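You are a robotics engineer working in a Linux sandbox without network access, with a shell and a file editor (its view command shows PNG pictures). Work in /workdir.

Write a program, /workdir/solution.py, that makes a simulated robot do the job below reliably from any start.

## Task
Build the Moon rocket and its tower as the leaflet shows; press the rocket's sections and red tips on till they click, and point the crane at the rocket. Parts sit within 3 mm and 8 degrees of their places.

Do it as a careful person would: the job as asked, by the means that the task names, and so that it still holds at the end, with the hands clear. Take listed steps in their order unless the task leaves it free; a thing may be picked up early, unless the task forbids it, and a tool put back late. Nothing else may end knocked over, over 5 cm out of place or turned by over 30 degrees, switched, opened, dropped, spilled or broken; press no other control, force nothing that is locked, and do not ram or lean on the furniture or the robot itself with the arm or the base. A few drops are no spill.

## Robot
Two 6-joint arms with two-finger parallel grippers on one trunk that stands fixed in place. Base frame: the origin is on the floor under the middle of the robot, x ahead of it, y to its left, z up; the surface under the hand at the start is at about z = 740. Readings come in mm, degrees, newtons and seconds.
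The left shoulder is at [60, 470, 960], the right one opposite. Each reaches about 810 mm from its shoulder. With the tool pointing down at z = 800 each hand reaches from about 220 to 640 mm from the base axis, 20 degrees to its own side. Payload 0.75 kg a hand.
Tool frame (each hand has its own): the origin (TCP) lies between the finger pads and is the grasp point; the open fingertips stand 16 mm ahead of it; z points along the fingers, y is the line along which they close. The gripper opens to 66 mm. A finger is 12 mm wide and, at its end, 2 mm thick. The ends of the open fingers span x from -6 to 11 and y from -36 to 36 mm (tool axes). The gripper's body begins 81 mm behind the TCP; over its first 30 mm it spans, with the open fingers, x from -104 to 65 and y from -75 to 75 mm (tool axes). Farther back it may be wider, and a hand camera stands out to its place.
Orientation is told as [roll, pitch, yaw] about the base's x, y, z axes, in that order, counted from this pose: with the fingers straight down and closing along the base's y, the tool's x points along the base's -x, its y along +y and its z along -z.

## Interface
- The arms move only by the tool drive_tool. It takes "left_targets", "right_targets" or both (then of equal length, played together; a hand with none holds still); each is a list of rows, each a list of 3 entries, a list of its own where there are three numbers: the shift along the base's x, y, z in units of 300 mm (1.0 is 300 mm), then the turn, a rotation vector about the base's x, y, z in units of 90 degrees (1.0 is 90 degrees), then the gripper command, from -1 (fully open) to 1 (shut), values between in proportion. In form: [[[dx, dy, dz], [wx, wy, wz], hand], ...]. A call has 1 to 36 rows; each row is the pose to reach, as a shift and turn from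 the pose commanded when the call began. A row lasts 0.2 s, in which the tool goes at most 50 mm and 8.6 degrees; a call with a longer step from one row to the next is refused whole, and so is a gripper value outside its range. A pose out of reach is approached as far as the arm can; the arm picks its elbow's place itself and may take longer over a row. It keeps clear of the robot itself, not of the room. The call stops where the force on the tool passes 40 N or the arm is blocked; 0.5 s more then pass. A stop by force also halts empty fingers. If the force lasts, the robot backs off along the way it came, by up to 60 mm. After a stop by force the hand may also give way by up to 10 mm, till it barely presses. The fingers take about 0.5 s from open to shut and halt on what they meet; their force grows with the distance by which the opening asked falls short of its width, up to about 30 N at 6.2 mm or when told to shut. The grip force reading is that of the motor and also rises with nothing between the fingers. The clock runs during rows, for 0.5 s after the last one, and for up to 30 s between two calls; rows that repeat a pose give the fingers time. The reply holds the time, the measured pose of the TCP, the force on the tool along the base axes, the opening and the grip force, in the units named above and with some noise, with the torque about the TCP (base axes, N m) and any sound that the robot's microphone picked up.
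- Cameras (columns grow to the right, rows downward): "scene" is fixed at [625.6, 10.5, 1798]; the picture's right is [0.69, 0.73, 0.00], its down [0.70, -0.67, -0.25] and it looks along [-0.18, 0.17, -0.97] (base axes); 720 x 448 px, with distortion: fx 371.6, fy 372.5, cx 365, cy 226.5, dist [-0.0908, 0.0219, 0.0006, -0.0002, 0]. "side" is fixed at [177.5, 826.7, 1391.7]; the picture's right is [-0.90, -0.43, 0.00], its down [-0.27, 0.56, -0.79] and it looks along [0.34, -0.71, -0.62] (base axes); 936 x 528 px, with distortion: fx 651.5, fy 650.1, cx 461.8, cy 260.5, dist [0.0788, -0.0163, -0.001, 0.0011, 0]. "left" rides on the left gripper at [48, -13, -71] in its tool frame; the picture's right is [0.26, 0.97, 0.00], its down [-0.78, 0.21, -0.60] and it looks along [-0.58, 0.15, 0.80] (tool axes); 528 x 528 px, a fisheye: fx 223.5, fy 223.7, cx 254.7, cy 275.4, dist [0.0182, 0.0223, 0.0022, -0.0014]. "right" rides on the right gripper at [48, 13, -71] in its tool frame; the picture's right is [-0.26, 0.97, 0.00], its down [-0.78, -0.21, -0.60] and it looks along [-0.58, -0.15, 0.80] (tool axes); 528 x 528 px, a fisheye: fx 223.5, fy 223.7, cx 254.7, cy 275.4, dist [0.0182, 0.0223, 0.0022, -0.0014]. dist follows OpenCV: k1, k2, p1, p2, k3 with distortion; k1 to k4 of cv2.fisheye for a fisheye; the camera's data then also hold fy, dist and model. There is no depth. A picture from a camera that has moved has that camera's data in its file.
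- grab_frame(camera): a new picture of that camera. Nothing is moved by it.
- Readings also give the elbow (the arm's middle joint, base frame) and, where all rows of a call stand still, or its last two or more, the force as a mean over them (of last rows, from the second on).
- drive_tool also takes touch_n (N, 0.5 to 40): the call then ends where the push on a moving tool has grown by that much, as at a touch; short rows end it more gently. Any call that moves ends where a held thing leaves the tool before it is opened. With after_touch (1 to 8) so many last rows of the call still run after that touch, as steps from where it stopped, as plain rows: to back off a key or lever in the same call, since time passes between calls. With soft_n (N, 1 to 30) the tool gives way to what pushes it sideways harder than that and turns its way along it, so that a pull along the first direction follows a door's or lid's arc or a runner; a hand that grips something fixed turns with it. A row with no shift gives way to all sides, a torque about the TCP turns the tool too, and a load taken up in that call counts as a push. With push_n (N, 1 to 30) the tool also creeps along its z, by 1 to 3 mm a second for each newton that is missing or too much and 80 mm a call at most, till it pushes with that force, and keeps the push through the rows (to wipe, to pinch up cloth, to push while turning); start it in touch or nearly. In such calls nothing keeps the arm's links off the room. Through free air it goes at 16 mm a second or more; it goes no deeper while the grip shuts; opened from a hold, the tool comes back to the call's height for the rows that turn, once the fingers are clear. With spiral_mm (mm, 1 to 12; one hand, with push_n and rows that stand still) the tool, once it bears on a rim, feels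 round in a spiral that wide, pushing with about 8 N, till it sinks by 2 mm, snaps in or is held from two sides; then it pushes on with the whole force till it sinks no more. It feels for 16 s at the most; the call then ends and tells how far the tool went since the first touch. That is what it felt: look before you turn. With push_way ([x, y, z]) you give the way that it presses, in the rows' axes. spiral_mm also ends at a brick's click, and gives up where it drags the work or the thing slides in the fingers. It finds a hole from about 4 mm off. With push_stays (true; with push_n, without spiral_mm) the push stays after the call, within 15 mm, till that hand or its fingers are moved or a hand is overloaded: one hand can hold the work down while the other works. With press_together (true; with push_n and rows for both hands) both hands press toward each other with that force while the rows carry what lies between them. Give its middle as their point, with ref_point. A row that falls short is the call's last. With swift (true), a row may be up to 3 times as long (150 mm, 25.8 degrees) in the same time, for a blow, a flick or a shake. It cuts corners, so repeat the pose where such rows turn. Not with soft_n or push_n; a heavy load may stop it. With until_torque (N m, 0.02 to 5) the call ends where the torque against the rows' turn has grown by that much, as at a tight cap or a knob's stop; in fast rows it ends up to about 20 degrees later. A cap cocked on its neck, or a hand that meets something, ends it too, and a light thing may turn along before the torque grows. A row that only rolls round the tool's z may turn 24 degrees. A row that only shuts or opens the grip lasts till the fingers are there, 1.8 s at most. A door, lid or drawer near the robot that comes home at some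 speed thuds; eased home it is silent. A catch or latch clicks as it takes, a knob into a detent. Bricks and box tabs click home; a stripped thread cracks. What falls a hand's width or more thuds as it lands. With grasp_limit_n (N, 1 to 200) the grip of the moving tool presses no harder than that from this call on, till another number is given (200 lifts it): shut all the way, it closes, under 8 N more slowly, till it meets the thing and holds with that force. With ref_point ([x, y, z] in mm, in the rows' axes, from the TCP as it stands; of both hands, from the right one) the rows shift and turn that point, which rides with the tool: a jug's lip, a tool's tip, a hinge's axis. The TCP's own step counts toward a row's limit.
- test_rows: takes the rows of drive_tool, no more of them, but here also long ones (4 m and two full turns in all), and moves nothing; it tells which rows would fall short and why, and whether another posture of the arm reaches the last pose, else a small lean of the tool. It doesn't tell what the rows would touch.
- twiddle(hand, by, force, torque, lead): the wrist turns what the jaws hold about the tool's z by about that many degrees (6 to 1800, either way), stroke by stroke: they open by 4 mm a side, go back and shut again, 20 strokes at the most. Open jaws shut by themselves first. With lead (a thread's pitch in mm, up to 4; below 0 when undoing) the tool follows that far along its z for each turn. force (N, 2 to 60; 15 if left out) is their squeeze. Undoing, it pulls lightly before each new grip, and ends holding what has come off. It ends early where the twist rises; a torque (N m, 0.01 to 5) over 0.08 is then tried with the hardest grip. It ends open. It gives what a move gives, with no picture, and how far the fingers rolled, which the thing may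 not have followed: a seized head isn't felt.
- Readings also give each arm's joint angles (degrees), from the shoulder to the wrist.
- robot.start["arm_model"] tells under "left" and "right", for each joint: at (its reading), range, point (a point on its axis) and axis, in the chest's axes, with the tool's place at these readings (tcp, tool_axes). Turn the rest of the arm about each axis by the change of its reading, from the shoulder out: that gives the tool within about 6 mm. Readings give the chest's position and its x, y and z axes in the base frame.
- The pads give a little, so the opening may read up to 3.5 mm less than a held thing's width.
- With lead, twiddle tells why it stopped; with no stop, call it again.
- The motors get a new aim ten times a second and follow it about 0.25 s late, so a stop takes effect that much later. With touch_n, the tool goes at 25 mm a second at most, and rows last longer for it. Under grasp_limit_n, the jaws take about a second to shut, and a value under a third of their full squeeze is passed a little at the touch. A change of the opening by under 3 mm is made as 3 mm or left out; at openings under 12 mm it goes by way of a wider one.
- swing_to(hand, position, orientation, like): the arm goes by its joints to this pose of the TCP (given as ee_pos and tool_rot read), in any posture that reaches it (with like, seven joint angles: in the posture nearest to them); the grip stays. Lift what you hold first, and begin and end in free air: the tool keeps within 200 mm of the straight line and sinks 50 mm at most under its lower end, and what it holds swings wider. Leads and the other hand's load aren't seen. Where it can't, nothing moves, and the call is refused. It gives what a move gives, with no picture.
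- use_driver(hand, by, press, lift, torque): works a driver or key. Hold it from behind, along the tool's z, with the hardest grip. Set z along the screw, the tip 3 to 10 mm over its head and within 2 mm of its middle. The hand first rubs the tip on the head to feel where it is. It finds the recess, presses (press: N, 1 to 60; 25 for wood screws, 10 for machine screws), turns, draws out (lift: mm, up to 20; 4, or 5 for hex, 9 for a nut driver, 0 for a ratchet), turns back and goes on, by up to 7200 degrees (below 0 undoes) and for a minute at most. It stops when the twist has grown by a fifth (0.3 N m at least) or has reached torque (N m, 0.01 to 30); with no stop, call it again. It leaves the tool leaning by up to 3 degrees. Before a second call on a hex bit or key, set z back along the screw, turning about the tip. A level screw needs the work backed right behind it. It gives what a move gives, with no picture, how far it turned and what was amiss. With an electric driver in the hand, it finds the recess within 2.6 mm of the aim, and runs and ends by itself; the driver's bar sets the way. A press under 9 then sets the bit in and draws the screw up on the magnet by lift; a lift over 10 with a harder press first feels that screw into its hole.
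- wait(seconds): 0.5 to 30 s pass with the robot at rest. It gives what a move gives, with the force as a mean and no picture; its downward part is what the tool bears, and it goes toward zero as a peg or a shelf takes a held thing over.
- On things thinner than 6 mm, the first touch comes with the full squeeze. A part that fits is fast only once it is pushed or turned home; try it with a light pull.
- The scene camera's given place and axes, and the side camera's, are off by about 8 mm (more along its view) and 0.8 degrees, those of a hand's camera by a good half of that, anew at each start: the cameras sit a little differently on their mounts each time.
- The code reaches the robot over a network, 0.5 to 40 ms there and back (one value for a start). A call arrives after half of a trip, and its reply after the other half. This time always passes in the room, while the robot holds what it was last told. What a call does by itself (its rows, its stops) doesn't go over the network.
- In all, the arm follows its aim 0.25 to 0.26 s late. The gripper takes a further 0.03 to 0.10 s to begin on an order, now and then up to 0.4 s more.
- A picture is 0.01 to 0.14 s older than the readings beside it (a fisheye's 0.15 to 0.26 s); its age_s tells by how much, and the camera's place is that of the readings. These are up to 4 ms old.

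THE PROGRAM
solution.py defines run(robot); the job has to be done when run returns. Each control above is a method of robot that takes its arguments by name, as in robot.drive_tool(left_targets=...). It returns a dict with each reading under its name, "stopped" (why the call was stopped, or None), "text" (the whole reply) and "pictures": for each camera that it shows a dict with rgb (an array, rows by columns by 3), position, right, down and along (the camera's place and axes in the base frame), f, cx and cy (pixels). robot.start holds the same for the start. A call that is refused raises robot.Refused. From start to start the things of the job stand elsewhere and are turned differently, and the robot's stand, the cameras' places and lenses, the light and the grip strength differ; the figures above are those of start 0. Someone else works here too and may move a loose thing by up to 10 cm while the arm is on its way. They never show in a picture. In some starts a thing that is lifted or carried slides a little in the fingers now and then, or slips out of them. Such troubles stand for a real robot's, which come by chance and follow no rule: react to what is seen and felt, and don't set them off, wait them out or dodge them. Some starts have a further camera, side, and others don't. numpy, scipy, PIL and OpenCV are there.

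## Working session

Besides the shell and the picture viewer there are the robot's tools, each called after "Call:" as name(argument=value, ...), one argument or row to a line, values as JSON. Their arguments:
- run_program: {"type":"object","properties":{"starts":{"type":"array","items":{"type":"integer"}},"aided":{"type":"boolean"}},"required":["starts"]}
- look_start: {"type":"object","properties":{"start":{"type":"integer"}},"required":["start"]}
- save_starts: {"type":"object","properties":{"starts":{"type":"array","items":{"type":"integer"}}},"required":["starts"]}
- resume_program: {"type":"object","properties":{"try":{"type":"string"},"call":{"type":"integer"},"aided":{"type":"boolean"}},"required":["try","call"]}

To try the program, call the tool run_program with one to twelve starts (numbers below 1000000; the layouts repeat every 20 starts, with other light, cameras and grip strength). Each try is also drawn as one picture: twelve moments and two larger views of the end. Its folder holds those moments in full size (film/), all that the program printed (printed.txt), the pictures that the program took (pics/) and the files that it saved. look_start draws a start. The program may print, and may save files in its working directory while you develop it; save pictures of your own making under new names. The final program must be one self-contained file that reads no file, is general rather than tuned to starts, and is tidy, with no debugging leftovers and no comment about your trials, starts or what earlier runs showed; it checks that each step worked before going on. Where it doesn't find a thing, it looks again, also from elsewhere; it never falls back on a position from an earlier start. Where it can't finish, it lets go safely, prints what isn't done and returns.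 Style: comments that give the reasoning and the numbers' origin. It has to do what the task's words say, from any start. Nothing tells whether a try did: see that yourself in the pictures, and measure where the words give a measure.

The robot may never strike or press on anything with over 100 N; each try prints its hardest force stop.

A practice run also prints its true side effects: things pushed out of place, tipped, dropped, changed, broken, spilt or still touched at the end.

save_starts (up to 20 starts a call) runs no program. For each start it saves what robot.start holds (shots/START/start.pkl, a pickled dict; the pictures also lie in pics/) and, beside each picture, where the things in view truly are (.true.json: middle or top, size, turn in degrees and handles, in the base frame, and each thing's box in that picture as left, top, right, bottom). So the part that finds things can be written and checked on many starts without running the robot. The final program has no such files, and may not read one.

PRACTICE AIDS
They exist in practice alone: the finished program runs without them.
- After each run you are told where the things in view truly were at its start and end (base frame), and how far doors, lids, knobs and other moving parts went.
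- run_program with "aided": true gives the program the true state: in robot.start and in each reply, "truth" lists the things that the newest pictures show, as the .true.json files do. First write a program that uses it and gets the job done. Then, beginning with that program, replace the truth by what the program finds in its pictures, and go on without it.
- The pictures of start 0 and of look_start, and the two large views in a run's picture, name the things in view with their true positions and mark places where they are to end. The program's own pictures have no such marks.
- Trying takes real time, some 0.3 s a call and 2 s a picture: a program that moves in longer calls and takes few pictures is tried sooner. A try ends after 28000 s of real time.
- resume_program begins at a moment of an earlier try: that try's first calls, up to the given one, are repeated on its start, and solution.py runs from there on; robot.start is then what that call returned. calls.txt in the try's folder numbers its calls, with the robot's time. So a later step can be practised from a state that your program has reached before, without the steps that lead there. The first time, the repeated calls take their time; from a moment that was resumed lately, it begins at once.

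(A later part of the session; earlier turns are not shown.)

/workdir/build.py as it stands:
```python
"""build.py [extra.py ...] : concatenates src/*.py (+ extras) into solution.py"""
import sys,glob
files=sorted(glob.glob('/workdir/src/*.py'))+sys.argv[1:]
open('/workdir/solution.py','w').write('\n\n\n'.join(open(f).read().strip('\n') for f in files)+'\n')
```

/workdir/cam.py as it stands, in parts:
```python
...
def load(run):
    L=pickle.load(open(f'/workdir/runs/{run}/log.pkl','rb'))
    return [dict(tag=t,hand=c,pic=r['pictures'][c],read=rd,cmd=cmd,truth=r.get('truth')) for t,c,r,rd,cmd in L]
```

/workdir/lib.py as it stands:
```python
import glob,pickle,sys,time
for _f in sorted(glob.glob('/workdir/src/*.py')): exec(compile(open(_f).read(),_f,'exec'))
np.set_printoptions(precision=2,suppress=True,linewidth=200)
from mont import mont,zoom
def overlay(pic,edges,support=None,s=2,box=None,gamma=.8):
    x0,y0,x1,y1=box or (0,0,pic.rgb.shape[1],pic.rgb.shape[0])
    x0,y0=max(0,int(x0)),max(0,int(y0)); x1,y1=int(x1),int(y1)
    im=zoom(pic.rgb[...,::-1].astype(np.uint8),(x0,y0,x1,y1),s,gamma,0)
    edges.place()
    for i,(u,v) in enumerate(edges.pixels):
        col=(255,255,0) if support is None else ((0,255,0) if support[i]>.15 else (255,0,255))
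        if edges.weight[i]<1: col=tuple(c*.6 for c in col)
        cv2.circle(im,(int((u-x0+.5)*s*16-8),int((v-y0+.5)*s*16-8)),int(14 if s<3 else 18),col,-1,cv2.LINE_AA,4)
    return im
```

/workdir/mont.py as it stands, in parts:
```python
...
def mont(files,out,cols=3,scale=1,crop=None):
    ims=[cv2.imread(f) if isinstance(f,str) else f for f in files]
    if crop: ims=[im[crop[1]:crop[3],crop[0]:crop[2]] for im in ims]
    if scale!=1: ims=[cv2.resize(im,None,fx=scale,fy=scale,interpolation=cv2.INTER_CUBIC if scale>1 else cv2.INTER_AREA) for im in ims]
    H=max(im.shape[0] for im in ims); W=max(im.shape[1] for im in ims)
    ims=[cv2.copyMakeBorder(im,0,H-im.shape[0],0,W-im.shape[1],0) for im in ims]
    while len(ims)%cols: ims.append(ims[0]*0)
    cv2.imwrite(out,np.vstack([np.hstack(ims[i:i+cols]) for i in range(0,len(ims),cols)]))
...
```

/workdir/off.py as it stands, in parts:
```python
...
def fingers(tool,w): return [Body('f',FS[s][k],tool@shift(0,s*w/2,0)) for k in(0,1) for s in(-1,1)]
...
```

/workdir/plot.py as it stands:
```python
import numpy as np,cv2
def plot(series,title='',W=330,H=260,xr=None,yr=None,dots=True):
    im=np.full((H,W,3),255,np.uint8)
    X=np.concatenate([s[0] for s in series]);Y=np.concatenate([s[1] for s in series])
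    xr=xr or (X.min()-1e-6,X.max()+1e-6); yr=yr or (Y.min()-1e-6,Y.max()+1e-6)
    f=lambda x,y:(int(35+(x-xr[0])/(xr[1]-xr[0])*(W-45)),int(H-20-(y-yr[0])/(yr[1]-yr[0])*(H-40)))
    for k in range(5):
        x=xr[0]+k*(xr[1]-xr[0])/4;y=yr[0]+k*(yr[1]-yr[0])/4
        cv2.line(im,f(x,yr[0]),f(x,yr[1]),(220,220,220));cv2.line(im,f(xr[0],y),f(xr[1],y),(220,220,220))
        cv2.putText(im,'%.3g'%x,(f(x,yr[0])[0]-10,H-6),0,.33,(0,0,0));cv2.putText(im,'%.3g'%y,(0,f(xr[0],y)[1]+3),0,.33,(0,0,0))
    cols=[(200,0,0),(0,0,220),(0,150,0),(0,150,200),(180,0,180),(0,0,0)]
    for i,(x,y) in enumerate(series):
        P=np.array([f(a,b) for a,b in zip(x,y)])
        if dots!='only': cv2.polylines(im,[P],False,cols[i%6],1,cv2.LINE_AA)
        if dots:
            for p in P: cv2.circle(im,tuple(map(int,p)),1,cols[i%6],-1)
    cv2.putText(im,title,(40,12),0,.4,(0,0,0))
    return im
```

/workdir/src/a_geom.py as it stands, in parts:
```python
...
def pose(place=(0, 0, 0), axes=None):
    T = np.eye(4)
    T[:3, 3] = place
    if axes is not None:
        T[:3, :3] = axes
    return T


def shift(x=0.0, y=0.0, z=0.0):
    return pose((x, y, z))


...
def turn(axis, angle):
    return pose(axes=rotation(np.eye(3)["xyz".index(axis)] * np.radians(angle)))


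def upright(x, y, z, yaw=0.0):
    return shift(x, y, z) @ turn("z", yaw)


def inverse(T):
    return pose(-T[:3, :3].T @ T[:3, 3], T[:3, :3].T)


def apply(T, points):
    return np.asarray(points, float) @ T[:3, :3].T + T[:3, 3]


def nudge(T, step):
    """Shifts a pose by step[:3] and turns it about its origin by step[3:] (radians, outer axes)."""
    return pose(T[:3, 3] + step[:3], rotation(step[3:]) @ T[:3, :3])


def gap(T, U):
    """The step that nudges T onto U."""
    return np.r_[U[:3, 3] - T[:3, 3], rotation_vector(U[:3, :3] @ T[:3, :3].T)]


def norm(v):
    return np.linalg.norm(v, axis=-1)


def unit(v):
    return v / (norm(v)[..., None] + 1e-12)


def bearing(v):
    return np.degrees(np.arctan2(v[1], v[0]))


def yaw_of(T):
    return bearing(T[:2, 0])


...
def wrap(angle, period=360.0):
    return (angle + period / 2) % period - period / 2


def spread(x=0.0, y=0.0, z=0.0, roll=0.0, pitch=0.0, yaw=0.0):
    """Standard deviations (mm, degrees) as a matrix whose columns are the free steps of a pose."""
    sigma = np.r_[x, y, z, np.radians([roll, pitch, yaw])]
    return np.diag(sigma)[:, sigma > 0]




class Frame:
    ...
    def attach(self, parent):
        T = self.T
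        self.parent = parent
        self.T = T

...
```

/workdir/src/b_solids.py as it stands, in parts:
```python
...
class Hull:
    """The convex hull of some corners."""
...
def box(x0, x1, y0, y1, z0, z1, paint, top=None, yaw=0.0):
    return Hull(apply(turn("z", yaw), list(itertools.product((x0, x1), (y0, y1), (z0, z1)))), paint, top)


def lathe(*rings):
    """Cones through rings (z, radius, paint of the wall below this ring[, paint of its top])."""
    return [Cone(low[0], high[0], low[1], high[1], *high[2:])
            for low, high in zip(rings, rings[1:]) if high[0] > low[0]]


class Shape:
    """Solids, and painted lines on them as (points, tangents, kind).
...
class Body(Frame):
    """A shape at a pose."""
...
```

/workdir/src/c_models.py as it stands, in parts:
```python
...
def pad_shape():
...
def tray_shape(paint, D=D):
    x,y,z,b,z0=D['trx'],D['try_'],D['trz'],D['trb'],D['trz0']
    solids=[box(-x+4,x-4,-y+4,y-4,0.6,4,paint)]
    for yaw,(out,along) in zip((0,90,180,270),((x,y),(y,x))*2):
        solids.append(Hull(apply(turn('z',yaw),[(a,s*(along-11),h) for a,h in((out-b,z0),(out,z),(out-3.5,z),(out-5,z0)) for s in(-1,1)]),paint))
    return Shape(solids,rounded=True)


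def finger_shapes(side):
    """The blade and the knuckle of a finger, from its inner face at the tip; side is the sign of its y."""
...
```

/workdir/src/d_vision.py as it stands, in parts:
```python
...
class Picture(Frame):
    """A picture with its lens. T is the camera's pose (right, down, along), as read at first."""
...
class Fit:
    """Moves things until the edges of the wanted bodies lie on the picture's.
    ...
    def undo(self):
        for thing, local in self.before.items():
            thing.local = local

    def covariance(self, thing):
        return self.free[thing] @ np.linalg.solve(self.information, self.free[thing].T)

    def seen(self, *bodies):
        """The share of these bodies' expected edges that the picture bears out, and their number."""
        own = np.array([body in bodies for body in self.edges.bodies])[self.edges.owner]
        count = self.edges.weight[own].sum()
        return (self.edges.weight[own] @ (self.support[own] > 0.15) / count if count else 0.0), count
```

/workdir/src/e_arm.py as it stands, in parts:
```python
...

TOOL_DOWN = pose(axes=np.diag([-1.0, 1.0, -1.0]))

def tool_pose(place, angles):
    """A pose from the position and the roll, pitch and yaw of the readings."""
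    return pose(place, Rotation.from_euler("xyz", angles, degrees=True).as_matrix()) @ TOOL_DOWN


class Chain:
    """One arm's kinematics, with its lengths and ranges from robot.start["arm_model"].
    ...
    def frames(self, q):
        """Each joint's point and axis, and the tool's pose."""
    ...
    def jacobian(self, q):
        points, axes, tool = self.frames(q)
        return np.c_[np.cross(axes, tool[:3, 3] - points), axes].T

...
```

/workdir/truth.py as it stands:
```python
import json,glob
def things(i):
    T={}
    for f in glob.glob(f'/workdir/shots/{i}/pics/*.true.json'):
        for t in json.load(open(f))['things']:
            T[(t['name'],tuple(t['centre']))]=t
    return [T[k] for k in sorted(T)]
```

```bash
cd /workdir; python - <<'E'
s=open('src/c_models.py').read()
s+='''

def tail_shape():
    return Shape(lathe((0, 30), (35, 30, "mirror", "white")) + lathe((35, 12), (43, 12, "white")))


def fin_shape():
    plate = Hull([(x, y, z) for y in (-2.5, 2.5) for x, z in ((-23, 0), (27, 0), (27, 15), (-23, 33))], "red")
    return Shape([plate, box(-27, -24, -4, 4, 0, 33, "red")])


def first_shape():
    return Shape(lathe((0, 24.5), (81, 24.5, "white")) + lathe((81, 12), (89, 12, "white")))


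def booster_shape():
    return Shape(lathe((0, 13), (8, 13, "mirror"), (100, 13, "white")) + lathe((100, 6), (106, 6, "white")))


def tip_shape():
    return Shape(lathe((0, 13), (8, 12.8, "red"), (16, 11, "red"), (24, 7.5, "red"), (32, 1, "red")), rounded=True)


def ring_shape():
    return Shape(lathe((0, 24.5), (17, 24.5, "black")) + lathe((17, 12), (25, 12, "white")))


def second_shape():
    return Shape(lathe((0, 24.5), (6, 24.5, "white"), (10, 24.5, "orange"), (42, 24.5, "white"), (57, 17, "white"))
                 + lathe((57, 8), (65, 8, "white")))


def third_shape():
    return Shape(lathe((0, 17), (5, 17, "black"), (24, 17, "white"), (26, 17, "black"), (40, 11.5, "white"))
                 + lathe((40, 6), (47, 6, "white")))


def capsule_shape():
    return Shape(lathe((0, 12.5), (14, 12.5, "mirror"), (28, 7, "mirror")) + lathe((28, 3.5), (34, 3.5, "white")))


def escape_shape():
    return Shape(lathe((0, 7), (12, 5, "orange"), (40, 3, "white")))


def tower_shape():
    return Shape([box(-13.5, 13.5, -13.5, 13.5, 0, 100, "red"), box(-7, 7, -7, 7, 100, 112, "red")])


def crane_shape():
    return Shape([box(-13, 13, -13, 13, 0, 30, "yellow")])
'''
open('src/c_models.py','w').write(s)
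s=open('src/e_arm.py').read()
s+='''

class Arm(Frame):
    """An arm with its hand. T is the tool's true pose, as far as the pictures have told it."""

    # What makes the readings wrong: offsets of the six joints, of the shoulder's place and of the
    # tool, and a small remainder that changes with the posture.
    DOUBT = np.r_[np.radians([1.2, 1, 1, 2.5, 2.5, 3.5]), 4, 4, 4, 0.7, 0.7, 0.7, np.radians([0.2, 0.2, 0.2]),
                  0.7, 0.7, 0.7, np.radians([0.15, 0.15, 0.15])]
    REMAINDER = slice(15, 21)
    # Friction lets a joint trail its command by PLAY, whichever way it last went, and it hangs by SAG.
    PLAY = np.radians([0.28, 0.6, 0.3, 0.08, 0.12, 0.2])
    SAG = np.radians([0, 0.7, 0.5, 0, 0.45, 0])

    def __init__(self, hand, start):
        self.hand, self.side = hand, 1 if hand == "left" else -1
        model, chest = start["arm_model"][hand], np.array(start["chest position"])
        self.chain = Chain(model, chest)
        self.error = np.zeros(len(self.DOUBT))
        super().__init__(np.eye(4))
        tool = pose(np.array(model["tcp"]) + chest, Rotation.from_matrix(np.array(model["tool_axes"]).T).as_matrix())
        self.given_mount = inverse(tool) @ Picture(start["pictures"][hand]).read
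        self.mount = self.given_mount
        self.fingers = [Body("finger", shape, np.eye(4), self) for pair in zip(finger_shapes(-1), finger_shapes(1))
                        for shape in pair]
        self.held, self.opening = None, OPEN
        self.read(start)
        self.slack, self.lead = np.zeros(6), -self.SAG
        self.command = self.chain.frames(self.q + self.lead)[2]

    def read(self, reply):
        self.roll = -self.side * np.radians(reply[self.hand + "_joint angles"][4])
        self.width, self.force = reply[self.hand + "_gripper_width"], np.array(reply[self.hand + "_wrist_force"])
        for finger, side in zip(self.fingers, (-1, 1, -1, 1)):
            finger.local = shift(0, side * self.width / 2, 0)
        self.locate(tool_pose(reply[self.hand + "_ee_pos"], reply[self.hand + "_tool_rot"]))

    def locate(self, reading=None):
        if reading is not None:
            self.q = self.chain.angles(reading, self.roll)
        self.T = self.tool_at(self.q)

    def tool_at(self, q):
        """The tool's true pose where the joints read q."""
        joints, place, tool, remainder = np.split(self.error, (6, 9, 15))
        return nudge(self.chain.frames(q + joints)[2] @ nudge(np.eye(4), tool), remainder + np.r_[place, 0, 0, 0])

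    def angles(self, T, roll=None):
        """What the joints must read for the tool to be truly at T."""
        joints, place, tool, remainder = np.split(self.error, (6, 9, 15))
        T = nudge(T, -remainder - np.r_[place, 0, 0, 0]) @ inverse(nudge(np.eye(4), tool))
        return self.chain.angles(T, self.roll if roll is None else roll) - joints

    def sensitivity(self):
        """The step of the tool's pose for a unit of each error."""
        return np.c_[self.chain.jacobian(self.q + self.error[:6]), np.eye(6, 3), np.kron(np.eye(2), self.T[:3, :3]),
                     np.eye(6)]

    def line(self, goal, stride):
        """Joint angles along a straight way to a pose, in steps of at most stride (mm, or sixths of a degree)."""
        step, path = gap(self.T, goal), [self.q]
        count = int(max(norm(step[:3]), 6 * np.degrees(norm(step[3:]))) / stride) + 1
        for k in range(1, count + 1):
            path.append(self.angles(nudge(self.T, step * k / count), path[-1][3]))
        return path[1:]

    def commands(self, path):
        """The poses to command so that the joints read these angles in spite of their friction."""
        poses, before = [], self.q
        for q in path:
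            # A joint that is to go a tenth of a degree or more first gets all of its play taken up.
            self.slack = np.clip(self.slack + (q - before) * self.PLAY / np.radians(0.05), -self.PLAY, self.PLAY)
            poses.append(self.chain.frames(q + self.lead + self.slack)[2])
            before = q
        return poses

    def row(self, T):
        step = gap(self.command, T)
        return [list(step[:3] / 300), list(np.degrees(step[3:]) / 90), float(1 - 2 * self.opening / OPEN)]
'''
s=s.replace('TOOL_DOWN = pose','OPEN = 66.0\nTOOL_DOWN = pose')
open('src/e_arm.py','w').write(s)
open('src/f_rig.py','w').write('''# ------------------------------------------------------------------ the robot and what it knows

class Rig:
    """Both arms and the things on the table, kept in step with the pictures.

    One covariance covers the errors of both arms and the places of the landmarks (pad and trays),
    so that every picture of a landmark also calibrates the arm that took it."""

    def __init__(self, robot):
        self.robot, self.reply = robot, robot.start
        self.arms = [Arm(hand, robot.start) for hand in ("left", "right")]
        self.things, self.landmarks = [], []
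        self.covariance = np.diag(np.tile(Arm.DOUBT, 2) ** 2)
        size = len(Arm.DOUBT)
        self.states = {arm: np.arange(size) + k * size for k, arm in enumerate(self.arms)}

    def add_landmark(self, body, doubt):
        self.states[body] = len(self.covariance) + np.arange(3)
        self.covariance = np.pad(self.covariance, (0, 3))
        self.landmarks.append(body)
        self.things.append(body)
        self.loosen(body, doubt)

    def loosen(self, landmark, doubt):
        """Allows for a landmark having shifted by doubt (mm), and turned by as much at 150 mm from its middle."""
        self.covariance[self.states[landmark], self.states[landmark]] += np.square([doubt, doubt, doubt / 150])

    def forget(self, arm, way):
        """The remainder of an arm's error is another one after a way (mm) of 100 or so."""
        states, kept = self.states[arm][Arm.REMAINDER], np.exp(-(way + 2) / 100)
        arm.error[Arm.REMAINDER] *= kept
        self.covariance[states] *= kept
        self.covariance[:, states] *= kept
        self.covariance[states, states] += (1 - kept ** 2) * Arm.DOUBT[Arm.REMAINDER] ** 2

    def bodies(self):
        return self.things + [finger for arm in self.arms for finger in arm.fingers]

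    def shoot(self, arm):
        picture = Picture(self.robot.grab_frame(camera=arm.hand)["pictures"][arm.hand])
        arm.locate(picture.read @ inverse(arm.given_mount))
        picture.parent, picture.local = arm, arm.mount
        return picture

    def fit(self, picture, wanted, free=None, reach=(6, 3), guesses=0):
        """Fits the arms, the landmarks and the free things to a picture; accept() or undo() must follow."""
        root = np.linalg.cholesky(self.covariance)
        linked = {arm: arm.sensitivity() @ root[self.states[arm]] for arm in self.arms}
        linked.update({body: np.eye(6)[:, [0, 1, 5]] @ root[self.states[body]] for body in self.landmarks})
        return Fit(picture, self.bodies(), wanted, free or {}, linked, reach, guesses)

    def accept(self, fit):
        root, size = np.linalg.cholesky(self.covariance), len(self.covariance)
        self.covariance = root @ np.linalg.inv(fit.information)[:size, :size] @ root.T
        for arm in self.arms:
            arm.error += root[self.states[arm]] @ fit.x[:size]
            arm.locate()

    def drive(self, arm, poses, rest=0, **options):
        """Commands poses, in as many calls as it takes; a stop ends them."""
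        poses, start = poses + poses[-1:] * rest, arm.T
        for first in range(0, len(poses), 36):
            batch = poses[first:first + 36]
            self.reply = self.robot.drive_tool(**{arm.hand + "_targets": [arm.row(T) for T in batch]}, **options)
            arm.command = batch[-1]
            if self.reply["stopped"]:
                break
        arm.read(self.reply)
        step = gap(start, arm.T)
        self.forget(arm, norm(step[:3]) + 200 * norm(step[3:]))
        for each in self.arms:
            each.read(self.reply)

    def follow(self, arm, path, rest=1, **options):
        self.drive(arm, arm.commands(path), rest, **options)
        arm.lead = arm.chain.angles(arm.command, arm.roll) - arm.q - arm.slack

    def move(self, arm, goal, stride=30, **options):
        self.follow(arm, arm.line(goal, stride), **options)

    def grip(self, arm, opening, **options):
        arm.opening = opening
        self.drive(arm, [arm.command], 2, **options)
''')
E
cat > ex/common.py <<'E'
import pickle
LOG=[]
np.set_printoptions(precision=2,suppress=True,linewidth=200)
SH=dict(tail=tail_shape(),fin=fin_shape(),first=first_shape(),booster=booster_shape(),tip=tip_shape(),ring=ring_shape(),second=second_shape(),third=third_shape(),capsule=capsule_shape(),escape=escape_shape(),tower=tower_shape(),crane=crane_shape())
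KEY={'tail section':'tail','red tail fin':'fin','first stage':'first','strap-on booster':'booster','black interstage ring':'ring','second stage':'second','third stage':'third','silver capsule':'capsule','tower section':'tower','yellow crane':'crane'}
def setup(robot):
    rig=Rig(robot); TT=robot.start['truth']; g=lambda n:[t for t in TT if n in t['name']]
    tr=g('pad')[0]; rig.pad=Body('pad',pad_shape(),upright(*tr['centre'][:2],740,tr['yaw'])); rig.add_landmark(rig.pad,.5)
    a=g('first')[0]; b=g('second')[0]
    rig.trays=[Body('green',tray_shape('green'),upright(*a['centre'][:2],740,a['yaw']+90)@shift(-92,-62)),Body('blue',tray_shape('blue'),upright(*b['centre'][:2],740,b['yaw']+90)@shift(-92,-62))]
    for t in rig.trays: rig.add_landmark(t,4)
    rig.parts={}
    for t in TT:
        if t['name'] in KEY:
            k=KEY[t['name']]; b=Body(k,SH[k],upright(*t['centre'][:2],744,t['yaw'])); rig.parts.setdefault(k,[]).append(b); rig.things.append(b)
    for arm in rig.arms:
        p=Picture(robot.start['pictures'][arm.hand]); p.parent,p.local=arm,arm.mount
        f=Fit(p,arm.fingers,arm.fingers[:2],{p:spread(4,4,4,.35,.35,.35)},None,(30,10,4),3000)
        arm.mount=p.local; print(arm.hand,'mount',gap(arm.given_mount,arm.mount),f.seen(*arm.fingers[:2]))
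    return rig
def snap(rig,p,tag,f=None):
    LOG.append(dict(tag=tag,pic=p.data,T=p.T,hand=p.parent.hand,mount=p.local,reply={k:v for k,v in rig.reply.items() if k!='pictures'},tools={a.hand:a.T for a in rig.arms},q={a.hand:a.q for a in rig.arms},bodies=[(b.name,b.T,getattr(b.parent,'hand',None)) for b in rig.things]))
def look(rig,arm,tag='',free={},wide=False,say=True):
    p=rig.shoot(arm); T0=arm.T
    f=rig.fit(p,rig.landmarks+list(free),free,(36,12,4) if wide else (10,4),2000 if wide else 300)
    s=f.seen(*rig.landmarks)
    if s[0]>.4: rig.accept(f)
    else: f.undo()
    d=gap(T0,arm.T)
    if say: print('look',arm.hand,tag,'seen %.2f %d'%s,d[:3],np.degrees(d[3:]),[(b.name,'%.2f %d'%f.seen(b)) for b in free])
    snap(rig,p,tag); return f
def toolpose(p,heading,tilt=0,roll=0): return shift(*p)@turn('z',heading)@turn('y',-tilt)@TOOL_DOWN@turn('z',roll)
def radial(arm,p): return bearing(np.array(p)-arm.chain.shoulder)
def err(arm,T): d=gap(T,arm.T); return np.r_[d[:3],np.degrees(d[3:])]
def save(): pickle.dump(LOG,open('log.pkl','wb'))
def calibrate(rig):
    L,R=rig.arms
    rig.move(R,toolpose((300,-400,1000),0))
    for arm,tray in zip(rig.arms,rig.trays):
        for k,(tgt,dz,dy,tilt) in enumerate(((rig.pad,230,0,10),(rig.pad,200,35,25),(tray,220,0,0),(tray,200,-40,10))):
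            c=tgt.T[:3,3]; h=radial(arm,c); d=np.array([np.cos(np.radians(h)),np.sin(np.radians(h)),0])
            r=min(norm((c-arm.chain.shoulder)[:2])-80,520)
            p=arm.chain.shoulder*(1,1,0)+d*r+(0,0,740+dz)
            rig.move(arm,toolpose(p,h+dy,tilt),rest=2); look(rig,arm,'cal',wide=True)
        rig.move(arm,toolpose((300,arm.side*400,1000),0))
E
cat > ex/servo.py <<'E'
def run(robot):
    rig=setup(robot); calibrate(rig); rng=np.random.default_rng(0); E=[]
    for arm in rig.arms:
        c=rig.pad.T[:3,3]; h=radial(arm,c); d=np.array([np.cos(np.radians(h)),np.sin(np.radians(h)),0])
        for k in range(10):
            tilt=rng.uniform(0,40); r=min(norm((c-arm.chain.shoulder)[:2]),560+tilt*2)-rng.uniform(0,80)
            p=arm.chain.shoulder*(1,1,0)+d*r+(0,0,rng.uniform(900,1000))+np.r_[rng.uniform(-40,40,2)*.5,0]
            T=toolpose(p,h+rng.uniform(-25,25),tilt)
            rig.move(arm,shift(0,0,25)@T); e=[err(arm,shift(0,0,25)@T)]
            look(rig,arm,'t')
            rig.move(arm,T,stride=8); e.append(err(arm,T))
            for i in range(4): rig.move(arm,T); e.append(err(arm,T))
            T2=shift(0,0,-12)@T; rig.move(arm,T2,stride=3); e.append(err(arm,T2))
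            E.append(e); print(norm(np.array(e)[:,:3]),np.degrees(arm.lead))
        rig.move(arm,toolpose((300,arm.side*400,1000),0))
        print(np.degrees(arm.error[:6]),arm.error[6:12])
    print(np.sqrt((np.array(E)**2).mean(0)))
    save()
E
python build.py ex/common.py ex/servo.py; python -c "import solution"
```

```text
(no output)
```

Call:
run_program(
  starts=[2],
  aided=true,
)

```text
start 2: the program ran to its end; ended at 215 s after 181 calls; force stops 0; side effects: none; picture: runs/006_start2/film.png
truly, at the start (base frame, mm): launch pad middle [420.0, 47.0, 758.0], turned 136.0 degrees; tail section middle [390.0, 395.0, 765.0], turned -93.0 degrees; red tail fin middle [282.0, 389.0, 761.0], turned -93.0 degrees; red tail fin middle [277.0, 294.0, 761.0], turned -93.0 degrees; red tail fin middle [323.0, 387.0, 761.0], turned -93.0 degrees; red tail fin middle [319.0, 292.0, 761.0], turned -93.0 degrees; strap-on booster middle [481.0, 316.0, 797.0], turned -93.0 degrees; tower section middle [485.0, -230.0, 800.0], turned -90.0 degrees; strap-on booster middle [479.0, 256.0, 797.0], turned -93.0 degrees; tower section middle [485.0, -290.0, 800.0], turned -90.0 degrees; yellow crane middle [395.0, -282.0, 759.0], turned -38.0 degrees; first stage middle [482.0, 391.0, 788.0], turned -93.0 degrees; black interstage ring middle [298.0, -153.0, 756.0], turned -90.0 degrees; second stage middle [482.0, -153.0, 776.0], turned -90.0 degrees; third stage middle [390.0, -145.0, 767.0], turned -90.0 degrees; silver capsule middle [298.0, -227.0, 761.0], turned -90.0 degrees
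truly, at the end (base frame, mm): launch pad middle [420.0, 47.0, 758.0], turned 136.0 degrees; tail section middle [390.0, 395.0, 765.0], turned -93.0 degrees; red tail fin middle [282.0, 389.0, 761.0], turned -93.0 degrees; red tail fin middle [277.0, 294.0, 761.0], turned -93.0 degrees; red tail fin middle [323.0, 387.0, 761.0], turned -93.0 degrees; red tail fin middle [319.0, 292.0, 761.0], turned -93.0 degrees; strap-on booster middle [481.0, 316.0, 797.0], turned -93.0 degrees; tower section middle [485.0, -230.0, 800.0], turned -90.0 degrees; strap-on booster middle [479.0, 256.0, 797.0], turned -93.0 degrees; tower section middle [485.0, -290.0, 800.0], turned -90.0 degrees; yellow crane middle [395.0, -282.0, 759.0], turned -38.0 degrees; first stage middle [482.0, 391.0, 788.0], turned -93.0 degrees; black interstage ring middle [298.0, -153.0, 756.0], turned -90.0 degrees; second stage middle [482.0, -153.0, 776.0], turned -90.0 degrees; third stage middle [390.0, -145.0, 767.0], turned -90.0 degrees; silver capsule middle [298.0, -227.0, 761.0], turned -90.0 degrees
[]
[1.05 0.83 2.14 1.08 1.56 1.67 1.09] [ 0.09 -0.83 -0.67 -0.7  -0.38  0.4 ]
look left t seen 0.84 1211 [ 0.34 -1.23 -0.94] [ 0.03 -0.24 -0.07] []
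[1.2  1.65 2.46 1.17 0.88 0.64 0.68] [ 0.12 -0.76 -0.66 -0.49 -0.17  0.24]
look left t seen 0.89 1395 [-0.28  0.53  0.5 ] [ 0.05 -0.04 -0.1 ] []
[2.99 2.46 1.49 3.43 3.26 1.87 2.08] [ 0.07 -1.01 -0.46 -0.31 -0.52  0.18]
look left t seen 0.83 1202 [ 0.36 -0.51 -0.05] [0.12 0.07 0.07] []
[1.4  1.53 2.23 1.25 0.89 0.9  1.77] [ 0.13 -0.62 -0.92 -0.29  0.13  0.31]
look left t seen 0.89 1393 [-0.75  0.34  1.16] [ 0.15 -0.06 -0.01] []
[3.94 1.93 1.99 1.54 1.97 2.6  3.74] [ 0.18 -0.91 -0.74 -0.73 -0.12  0.2 ]
[ 0.27  0.25  0.1   0.27  0.1  -0.52] [-2.14 -1.5   3.3   0.03  0.49 -0.34]
look right t seen 0.80 1503 [-0.82  0.01 -1.88] [-0.11 -0.09 -0.17] []
[12.48  2.8   1.58  1.51  0.72  1.27  4.89] [ 0.02 -0.72 -0.65 -0.07 -0.47  0.05]
look right t seen 0.76 1249 [ 0.69  1.72 -0.23] [ 0.29 -0.07 -0.05] []
[2.38 2.85 1.66 1.18 1.62 0.45 4.33] [-0.12 -0.77 -0.3   0.28 -0.61 -0.45]
look right t seen 0.79 1299 [-1.18 -1.81 -1.72] [-0.74  0.36 -0.04] []
[3.52 3.   1.06 2.59 1.89 1.24 5.47] [-0.15 -0.58 -0.53  0.45 -0.5  -0.58]
look right t seen 0.88 1209 [0.4  0.1  0.26] [ 0.16 -0.33 -0.04] []
[4.29 4.08 0.37 0.54 1.9  0.96 2.9 ] [-0.01 -0.64 -0.65  0.34 -0.33 -0.24]
look right t seen 0.77 1266 [-0.13  1.34  0.4 ] [ 0.08 -0.18 -0.08] []
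[6.02 5.14 0.7  2.38 1.47 3.42 0.98] [-0.02 -0.73 -0.59  0.21 -0.31 -0.12]
look right t seen 0.83 1424 [0.59 0.06 0.37] [ 0.02 -0.25  0.13] []
[1.64 1.24 1.21 1.71 1.01 1.9  2.65] [-0.07 -0.56 -0.96  0.39  0.12 -0.03]
look right t seen 0.75 1120 [-0.06  1.49  0.17] [ 0.06 -0.13 -0.08] []
[2.54 1.77 0.86 1.93 2.31 0.94 1.75] [ 0.08 -0.62 -0.66  0.05 -0.25 -0.01]
look right t seen 0.81 1355 [-0.19  0.31  0.28] [-0.04 -0.14 -0.01] []
[0.52 1.2  2.58 4.32 2.28 3.23 1.4 ] [ 0.02 -0.46 -0.78  0.51 -0.15 -0.45]
look right t seen 0.78 1133 [-0.17 -0.04  0.11] [ 0.13  0.   -0.02] []
[3.99 1.99 0.86 1.1  1.24 1.31 4.31] [ 0.12 -0.69 -0.52 -0.06 -0.42 -0.22]
look right t seen 0.83 1360 [-0.38 -0.1  -0.65] [-0.12  0.02 -0.34] []
[5.81 2.95 2.18 0.54 2.19 1.35 3.54] [ 0.12 -0.88 -0.2  -0.18 -0.81  0.2 ]
[ 1.55  0.37 -0.49 -3.39 -2.19 -1.62] [-6.04 -0.74  3.37 -0.33  0.36 -0.28]
[[1.55 1.2  4.48 0.53 0.5  0.34]
 [0.92 1.28 2.42 0.32 0.24 0.22]
 [0.6  0.77 1.28 0.21 0.23 0.16]
 [0.96 0.98 1.49 0.19 0.25 0.16]
 [0.93 0.8  1.24 0.21 0.23 0.21]
 [0.94 0.84 1.12 0.24 0.25 0.14]
 [0.72 0.75 2.76 0.32 0.19 0.17]]
```

```bash
cd /workdir; cat > ex/fric2.py <<'E'
def run(robot):
    rig=Rig(robot); arm=rig.arms[1]; rig.move(arm,toolpose((500,-330,900),15,15),rest=2); log=[]
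    q0=arm.chain.angles(arm.command)
    def step(tag,d,rest=0):
        rig.drive(arm,[arm.chain.frames(q0+np.radians(d))[2]],rest)
        r=rig.reply; log.append((tag,d.copy(),np.degrees(arm.q-q0),np.array(r['right_joint angles'])[[0,1,3,4,5,6]]-np.degrees(q0),r['right_wrist_force'],r['time']))
    d=np.zeros(6)
    for i in range(25): step('still',d)
    for j in (4,2,1,0,3):
        for s,n in ((1,20),(-1,30),(1,10)):
            for i in range(n): d[j]+=s*(.08 if j!=1 else .1); step(j,d)
    pickle.dump(log,open('log.pkl','wb'))
E
python build.py ex/common.py ex/fric2.py
```

```text
(no output)
```

Call:
run_program(
  starts=[2],
  aided=true,
)

```text
start 2: the program ran to its end; ended at 235 s after 326 calls; force stops 0; side effects: none; picture: runs/007_start2/film.png
truly, at the start (base frame, mm): launch pad middle [420.0, 47.0, 758.0], turned 136.0 degrees; tail section middle [390.0, 395.0, 765.0], turned -93.0 degrees; red tail fin middle [282.0, 389.0, 761.0], turned -93.0 degrees; red tail fin middle [277.0, 294.0, 761.0], turned -93.0 degrees; red tail fin middle [323.0, 387.0, 761.0], turned -93.0 degrees; red tail fin middle [319.0, 292.0, 761.0], turned -93.0 degrees; strap-on booster middle [481.0, 316.0, 797.0], turned -93.0 degrees; tower section middle [485.0, -230.0, 800.0], turned -90.0 degrees; strap-on booster middle [479.0, 256.0, 797.0], turned -93.0 degrees; tower section middle [485.0, -290.0, 800.0], turned -90.0 degrees; yellow crane middle [395.0, -282.0, 759.0], turned -38.0 degrees; first stage middle [482.0, 391.0, 788.0], turned -93.0 degrees; black interstage ring middle [298.0, -153.0, 756.0], turned -90.0 degrees; second stage middle [482.0, -153.0, 776.0], turned -90.0 degrees; third stage middle [390.0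, -145.0, 767.0], turned -90.0 degrees; silver capsule middle [298.0, -227.0, 761.0], turned -90.0 degrees
truly, at the end (base frame, mm): launch pad middle [420.0, 47.0, 758.0], turned 136.0 degrees; tail section middle [390.0, 395.0, 765.0], turned -93.0 degrees; red tail fin middle [282.0, 389.0, 761.0], turned -93.0 degrees; red tail fin middle [277.0, 294.0, 761.0], turned -93.0 degrees; red tail fin middle [323.0, 387.0, 761.0], turned -93.0 degrees; red tail fin middle [319.0, 292.0, 761.0], turned -93.0 degrees; strap-on booster middle [481.0, 316.0, 797.0], turned -93.0 degrees; tower section middle [485.0, -230.0, 800.0], turned -90.0 degrees; strap-on booster middle [479.0, 256.0, 797.0], turned -93.0 degrees; tower section middle [485.0, -290.0, 800.0], turned -90.0 degrees; yellow crane middle [395.0, -282.0, 759.0], turned -38.0 degrees; first stage middle [482.0, 391.0, 788.0], turned -93.0 degrees; black interstage ring middle [298.0, -153.0, 756.0], turned -90.0 degrees; second stage middle [482.0, -153.0, 776.0], turned -90.0 degrees; third stage middle [390.0, -145.0, 767.0], turned -90.0 degrees; silver capsule middle [298.0, -227.0, 761.0], turned -90.0 degrees
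```

```bash
cd /workdir; cat > t.py <<'E'
from lib import *
from plot import plot
L=pickle.load(open('runs/007_start2/log.pkl','rb'))
n=np.arange(len(L)); d=np.array([l[1] for l in L]); a=np.array([l[2] for l in L]); b=np.array([l[3] for l in L])
mont([plot([(n,d[:,j]),(n,b[:,j]-b[:25,j].mean())],'joint %d'%j,W=1500,H=170) for j in range(6)],'v/a.png',1)
E
python t.py
```

```text
(no output)
```

View /workdir/v/a.png

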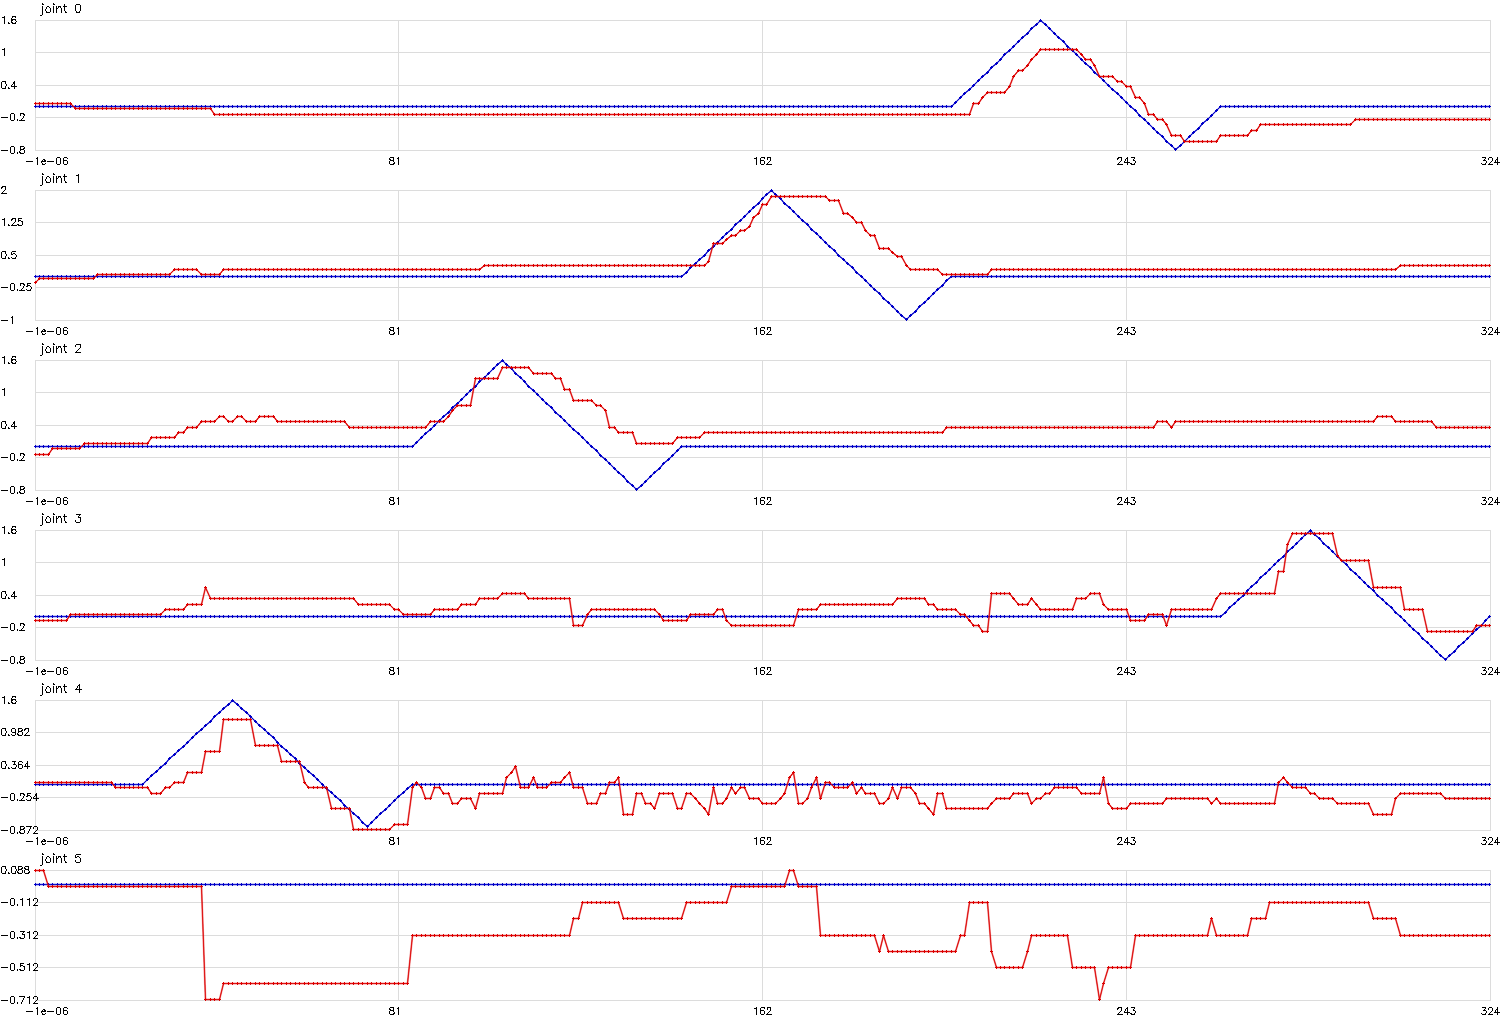

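```bash
cd /workdir
python - <<'E'
from mont import *
import truth
mont(['shots/%d/pics/000_%s.png'%(i,h) for i in (2,12,9) for h in('left','right')],'v/a.png',3)
for i in (9,):
  for t in truth.things(i): print(t['name'],t['centre'],t['yaw'])
E
```

```text
black interstage ring [360.0, -151.0, 756.0] -96.0
first stage [520.0, 399.0, 788.0] -94.0
launch pad [405.0, 41.0, 758.0] -158.0
red tail fin [313.0, 307.0, 761.0] -94.0
red tail fin [320.0, 402.0, 761.0] -94.0
red tail fin [355.0, 304.0, 761.0] -94.0
red tail fin [361.0, 399.0, 761.0] -94.0
second stage [543.0, -170.0, 776.0] -96.0
silver capsule [352.0, -224.0, 761.0] -96.0
strap-on booster [513.0, 264.0, 797.0] -94.0
strap-on booster [518.0, 324.0, 797.0] -94.0
tail section [428.0, 405.0, 765.0] -94.0
third stage [452.0, -152.0, 767.0] -96.0
tower section [532.0, -306.0, 800.0] -96.0
tower section [538.0, -246.0, 800.0] -96.0
yellow crane [457.0, -249.0, 759.0] -139.0
```

View /workdir/v/a.png

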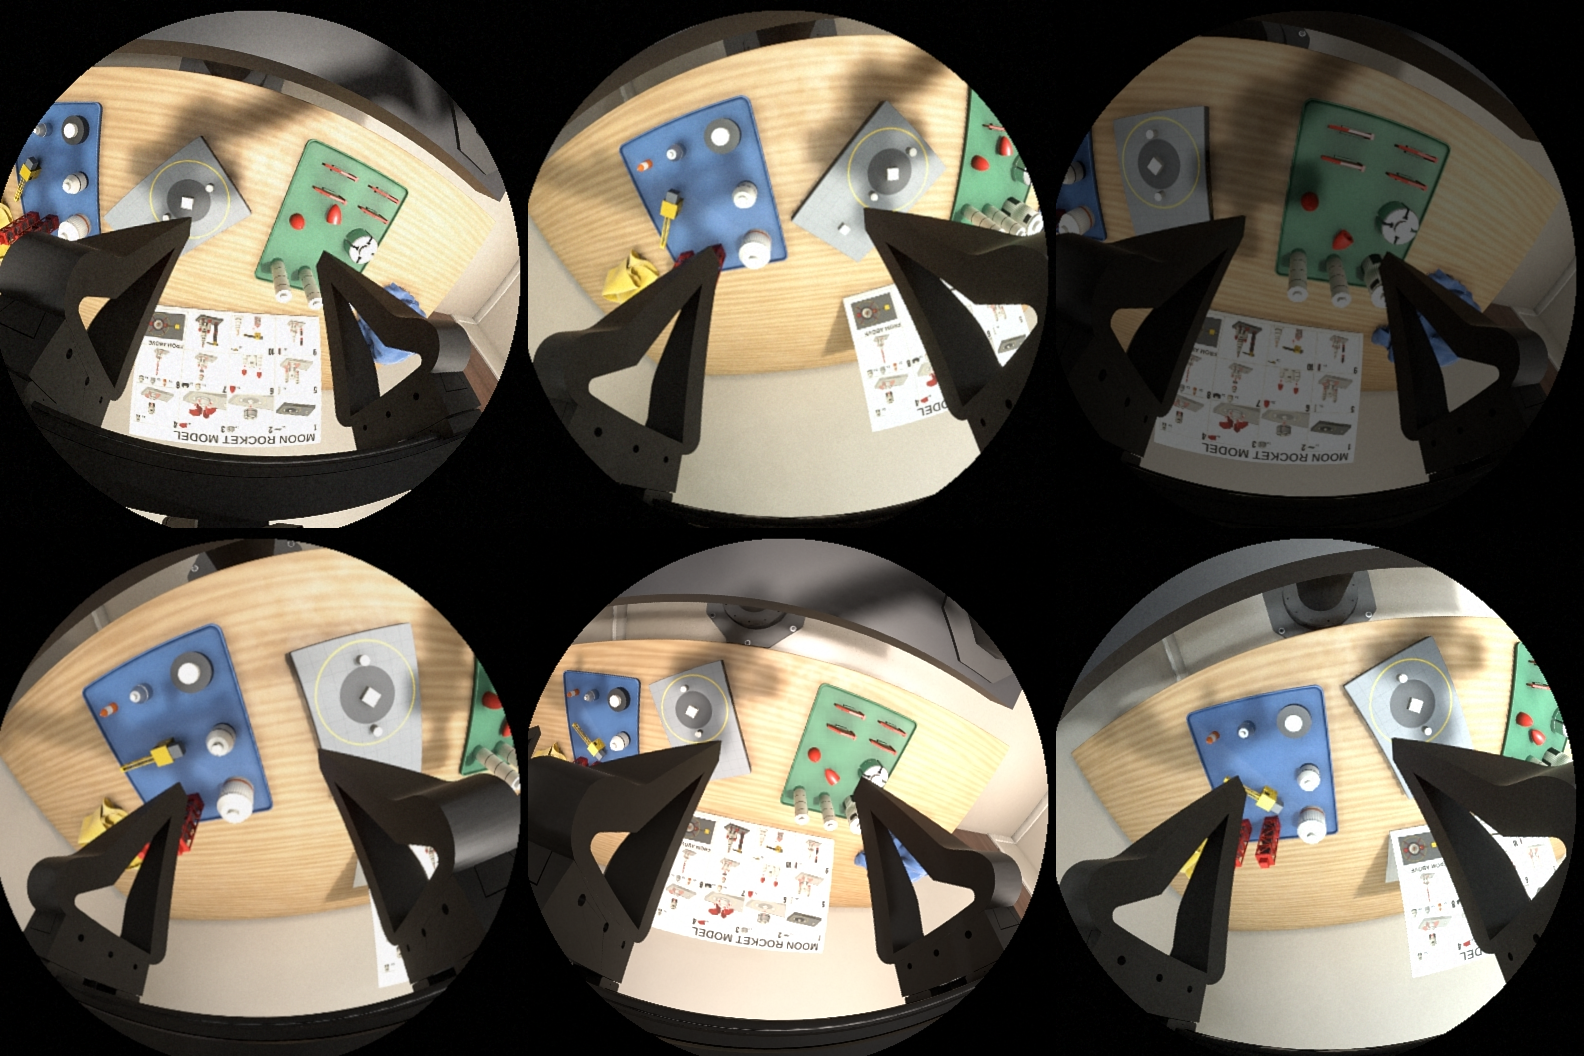

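```bash
cd /workdir; cat >> ex/common.py <<'E'
def camera_pose(eye,target,down=(0,0,1)):
    z=unit(np.array(target,float)-eye); x=unit(np.cross(down,z)); return pose(eye,np.c_[x,np.cross(z,x),z])
def swing(rig,arm,T,rest=1,roll=0):
    q1=arm.angles(T,roll); q0=arm.q; n=int(np.degrees(abs(q1-q0)).max()/3)+1
    while True:
        path=[q0+(q1-q0)*k/n for k in range(n+1)]; F=[arm.chain.frames(q)[2] for q in path]
        G=np.array([gap(a,b) for a,b in zip(F,F[1:])])
        if norm(G[:,:3]).max()<32 and np.degrees(norm(G[:,3:])).max()<6: break
        n+=1
    rig.follow(arm,path[1:],rest)
def settle_at(rig,arm,T,tol=1.,n=3):
    for i in range(n):
        if norm(err(arm,T)[:3])<tol: break
        rig.move(arm,T)
def park(rig,arm): swing(rig,arm,toolpose((330,arm.side*400,1020),0))
def pick(rig,arm,b,z,w,heading,tilt=0,off=0,sig=None,up=110):
    G=lambda: toolpose(apply(b.T,(off,0,z)),heading(b) if callable(heading) else heading,tilt)
    swing(rig,arm,shift(0,0,up+20)@G()); rig.grip(arm,66)
    rig.move(arm,shift(0,0,60)@G(),rest=2); look(rig,arm,'pre_'+b.name,{b:spread(2,2,0,0,0,1.) if sig is None else sig},wide=True)
    rig.move(arm,shift(0,0,28)@G(),rest=2); settle_at(rig,arm,shift(0,0,28)@G()); look(rig,arm,'pre2_'+b.name,{b:spread(1,1,0,0,0,.5)})
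    rig.grip(arm,min(66,w+20))
    rig.move(arm,G(),stride=6); settle_at(rig,arm,G(),1.5,2); print('at grasp',b.name,err(arm,G()))
    look(rig,arm,'at_'+b.name)
    rig.grip(arm,0); print('grip',arm.width,rig.reply[arm.hand+'_grasp_force'],err(arm,G()),arm.force)
    b.home=b.T; b.attach(arm); arm.held=b
    rig.move(arm,shift(0,0,20)@arm.T,stride=5,rest=2); look(rig,arm,'held_'+b.name,{b:spread(1,1,1,1,1,0)}); print('lifted',arm.width,rig.reply['stopped'],[l for l in rig.reply['text'].split('\n') if not l.startswith(('left_','right_','time','chest'))])
    rig.move(arm,shift(0,0,up)@G())
def put(rig,arm,b,T,up=110,w=66):
    G=T@inverse(b.local)
    swing(rig,arm,shift(0,0,up)@G); rig.move(arm,shift(0,0,12)@G); settle_at(rig,arm,shift(0,0,12)@G); rig.move(arm,shift(0,0,-1)@G,stride=3)
    rig.grip(arm,w); b.attach(None); b.T=T; arm.held=None
    rig.move(arm,shift(0,0,30)@arm.T,stride=8); rig.move(arm,shift(0,0,up)@G)
E
cat > ex/show.py <<'E'
def run(robot):
    rig=setup(robot); calibrate(rig); L,R=rig.arms; P=rig.parts
    for k,src,d in(('tip',min(P['booster'],key=lambda b:b.T[1,3]),(0,-92)),('escape',P['capsule'][0],(65,0))):
        b=Body(k,SH[k],src.T@shift(*d)); P[k]=[b]; rig.things.append(b)
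    def show(arm,b):
        other=R if arm is L else L; s=arm.side
        T=toolpose((420,s*60,1030),-s*90,80); swing(rig,arm,T)
        c=apply(b.T,(0,0,0)); n=-b.T[:3,2]
        def view(eye,target,tag):
            C=camera_pose(eye,target)@turn('x',-22)
            swing(rig,other,C@inverse(other.mount),rest=3); snap(rig,rig.shoot(other),tag+'_'+b.name)
        view(c+n*170,c,'far'); view(c+n*108,c,'under')
        view(c+unit(n+(-.45,0,.2))*115,c,'under2')
        view(c+n*200,c,'far2')
        m=apply(b.T,b.shape.middle)
        swing(rig,arm,shift(*(np.array((420,s*20,990))-m))@b.T@inverse(b.local))
        for hd,tilt in((0,0),(-s*90,0)):
            T=toolpose((0,0,0),hd,tilt); T=shift(*(np.array((420,s*20,990))-apply(T@b.local,b.shape.middle)))@T; 
            m=np.array((420,s*20,990.)); view(m+(0,-s*260,20),m+(0,0,60),'body0')
            swing(rig,arm,T); snap(rig,rig.shoot(other),'body'); 
            if hd==0: view(m+(0,-s*150,-10),m,'side')
        park(rig,other)
    fy=lambda b: wrap(yaw_of(b.T),180)
    jobs=[(L,P['tail'][0],36,60,0,0),(L,P['fin'][0],30,5,fy,0),(L,P['first'][0],78,49,0,0),(L,P['booster'][0],96,26,0,0),(L,P['tip'][0],24,26,-90,0),
          (R,P['ring'][0],21,49,0,0),(R,P['second'][0],44,49,0,0),(R,P['third'][0],30,34,0,0),(R,P['capsule'][0],22,25,0,0),(R,P['escape'][0],26,14,0,0),(R,P['tower'][0],96,27,lambda b: wrap(yaw_of(b.T),90)+90,0),(R,P['crane'][0],33,26,fy,0)]
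    try:
      for arm,b,z,w,hd,off in jobs:
        sig={'tip':spread(8,8),'escape':spread(8,8),'crane':spread(20,20,0,0,0,1)}.get(b.name)
        if b.name=='crane': b.T=b.T@shift(-22,0,0)
        pick(rig,arm,b,z,w,hd,off=off,sig=sig,up=140); show(arm,b); put(rig,arm,b,b.home,up=150,w=min(66,w+20)); rig.grip(arm,66)
    finally: save()
E
python build.py ex/common.py ex/show.py; python -c "import solution"
```

```text
(no output)
```

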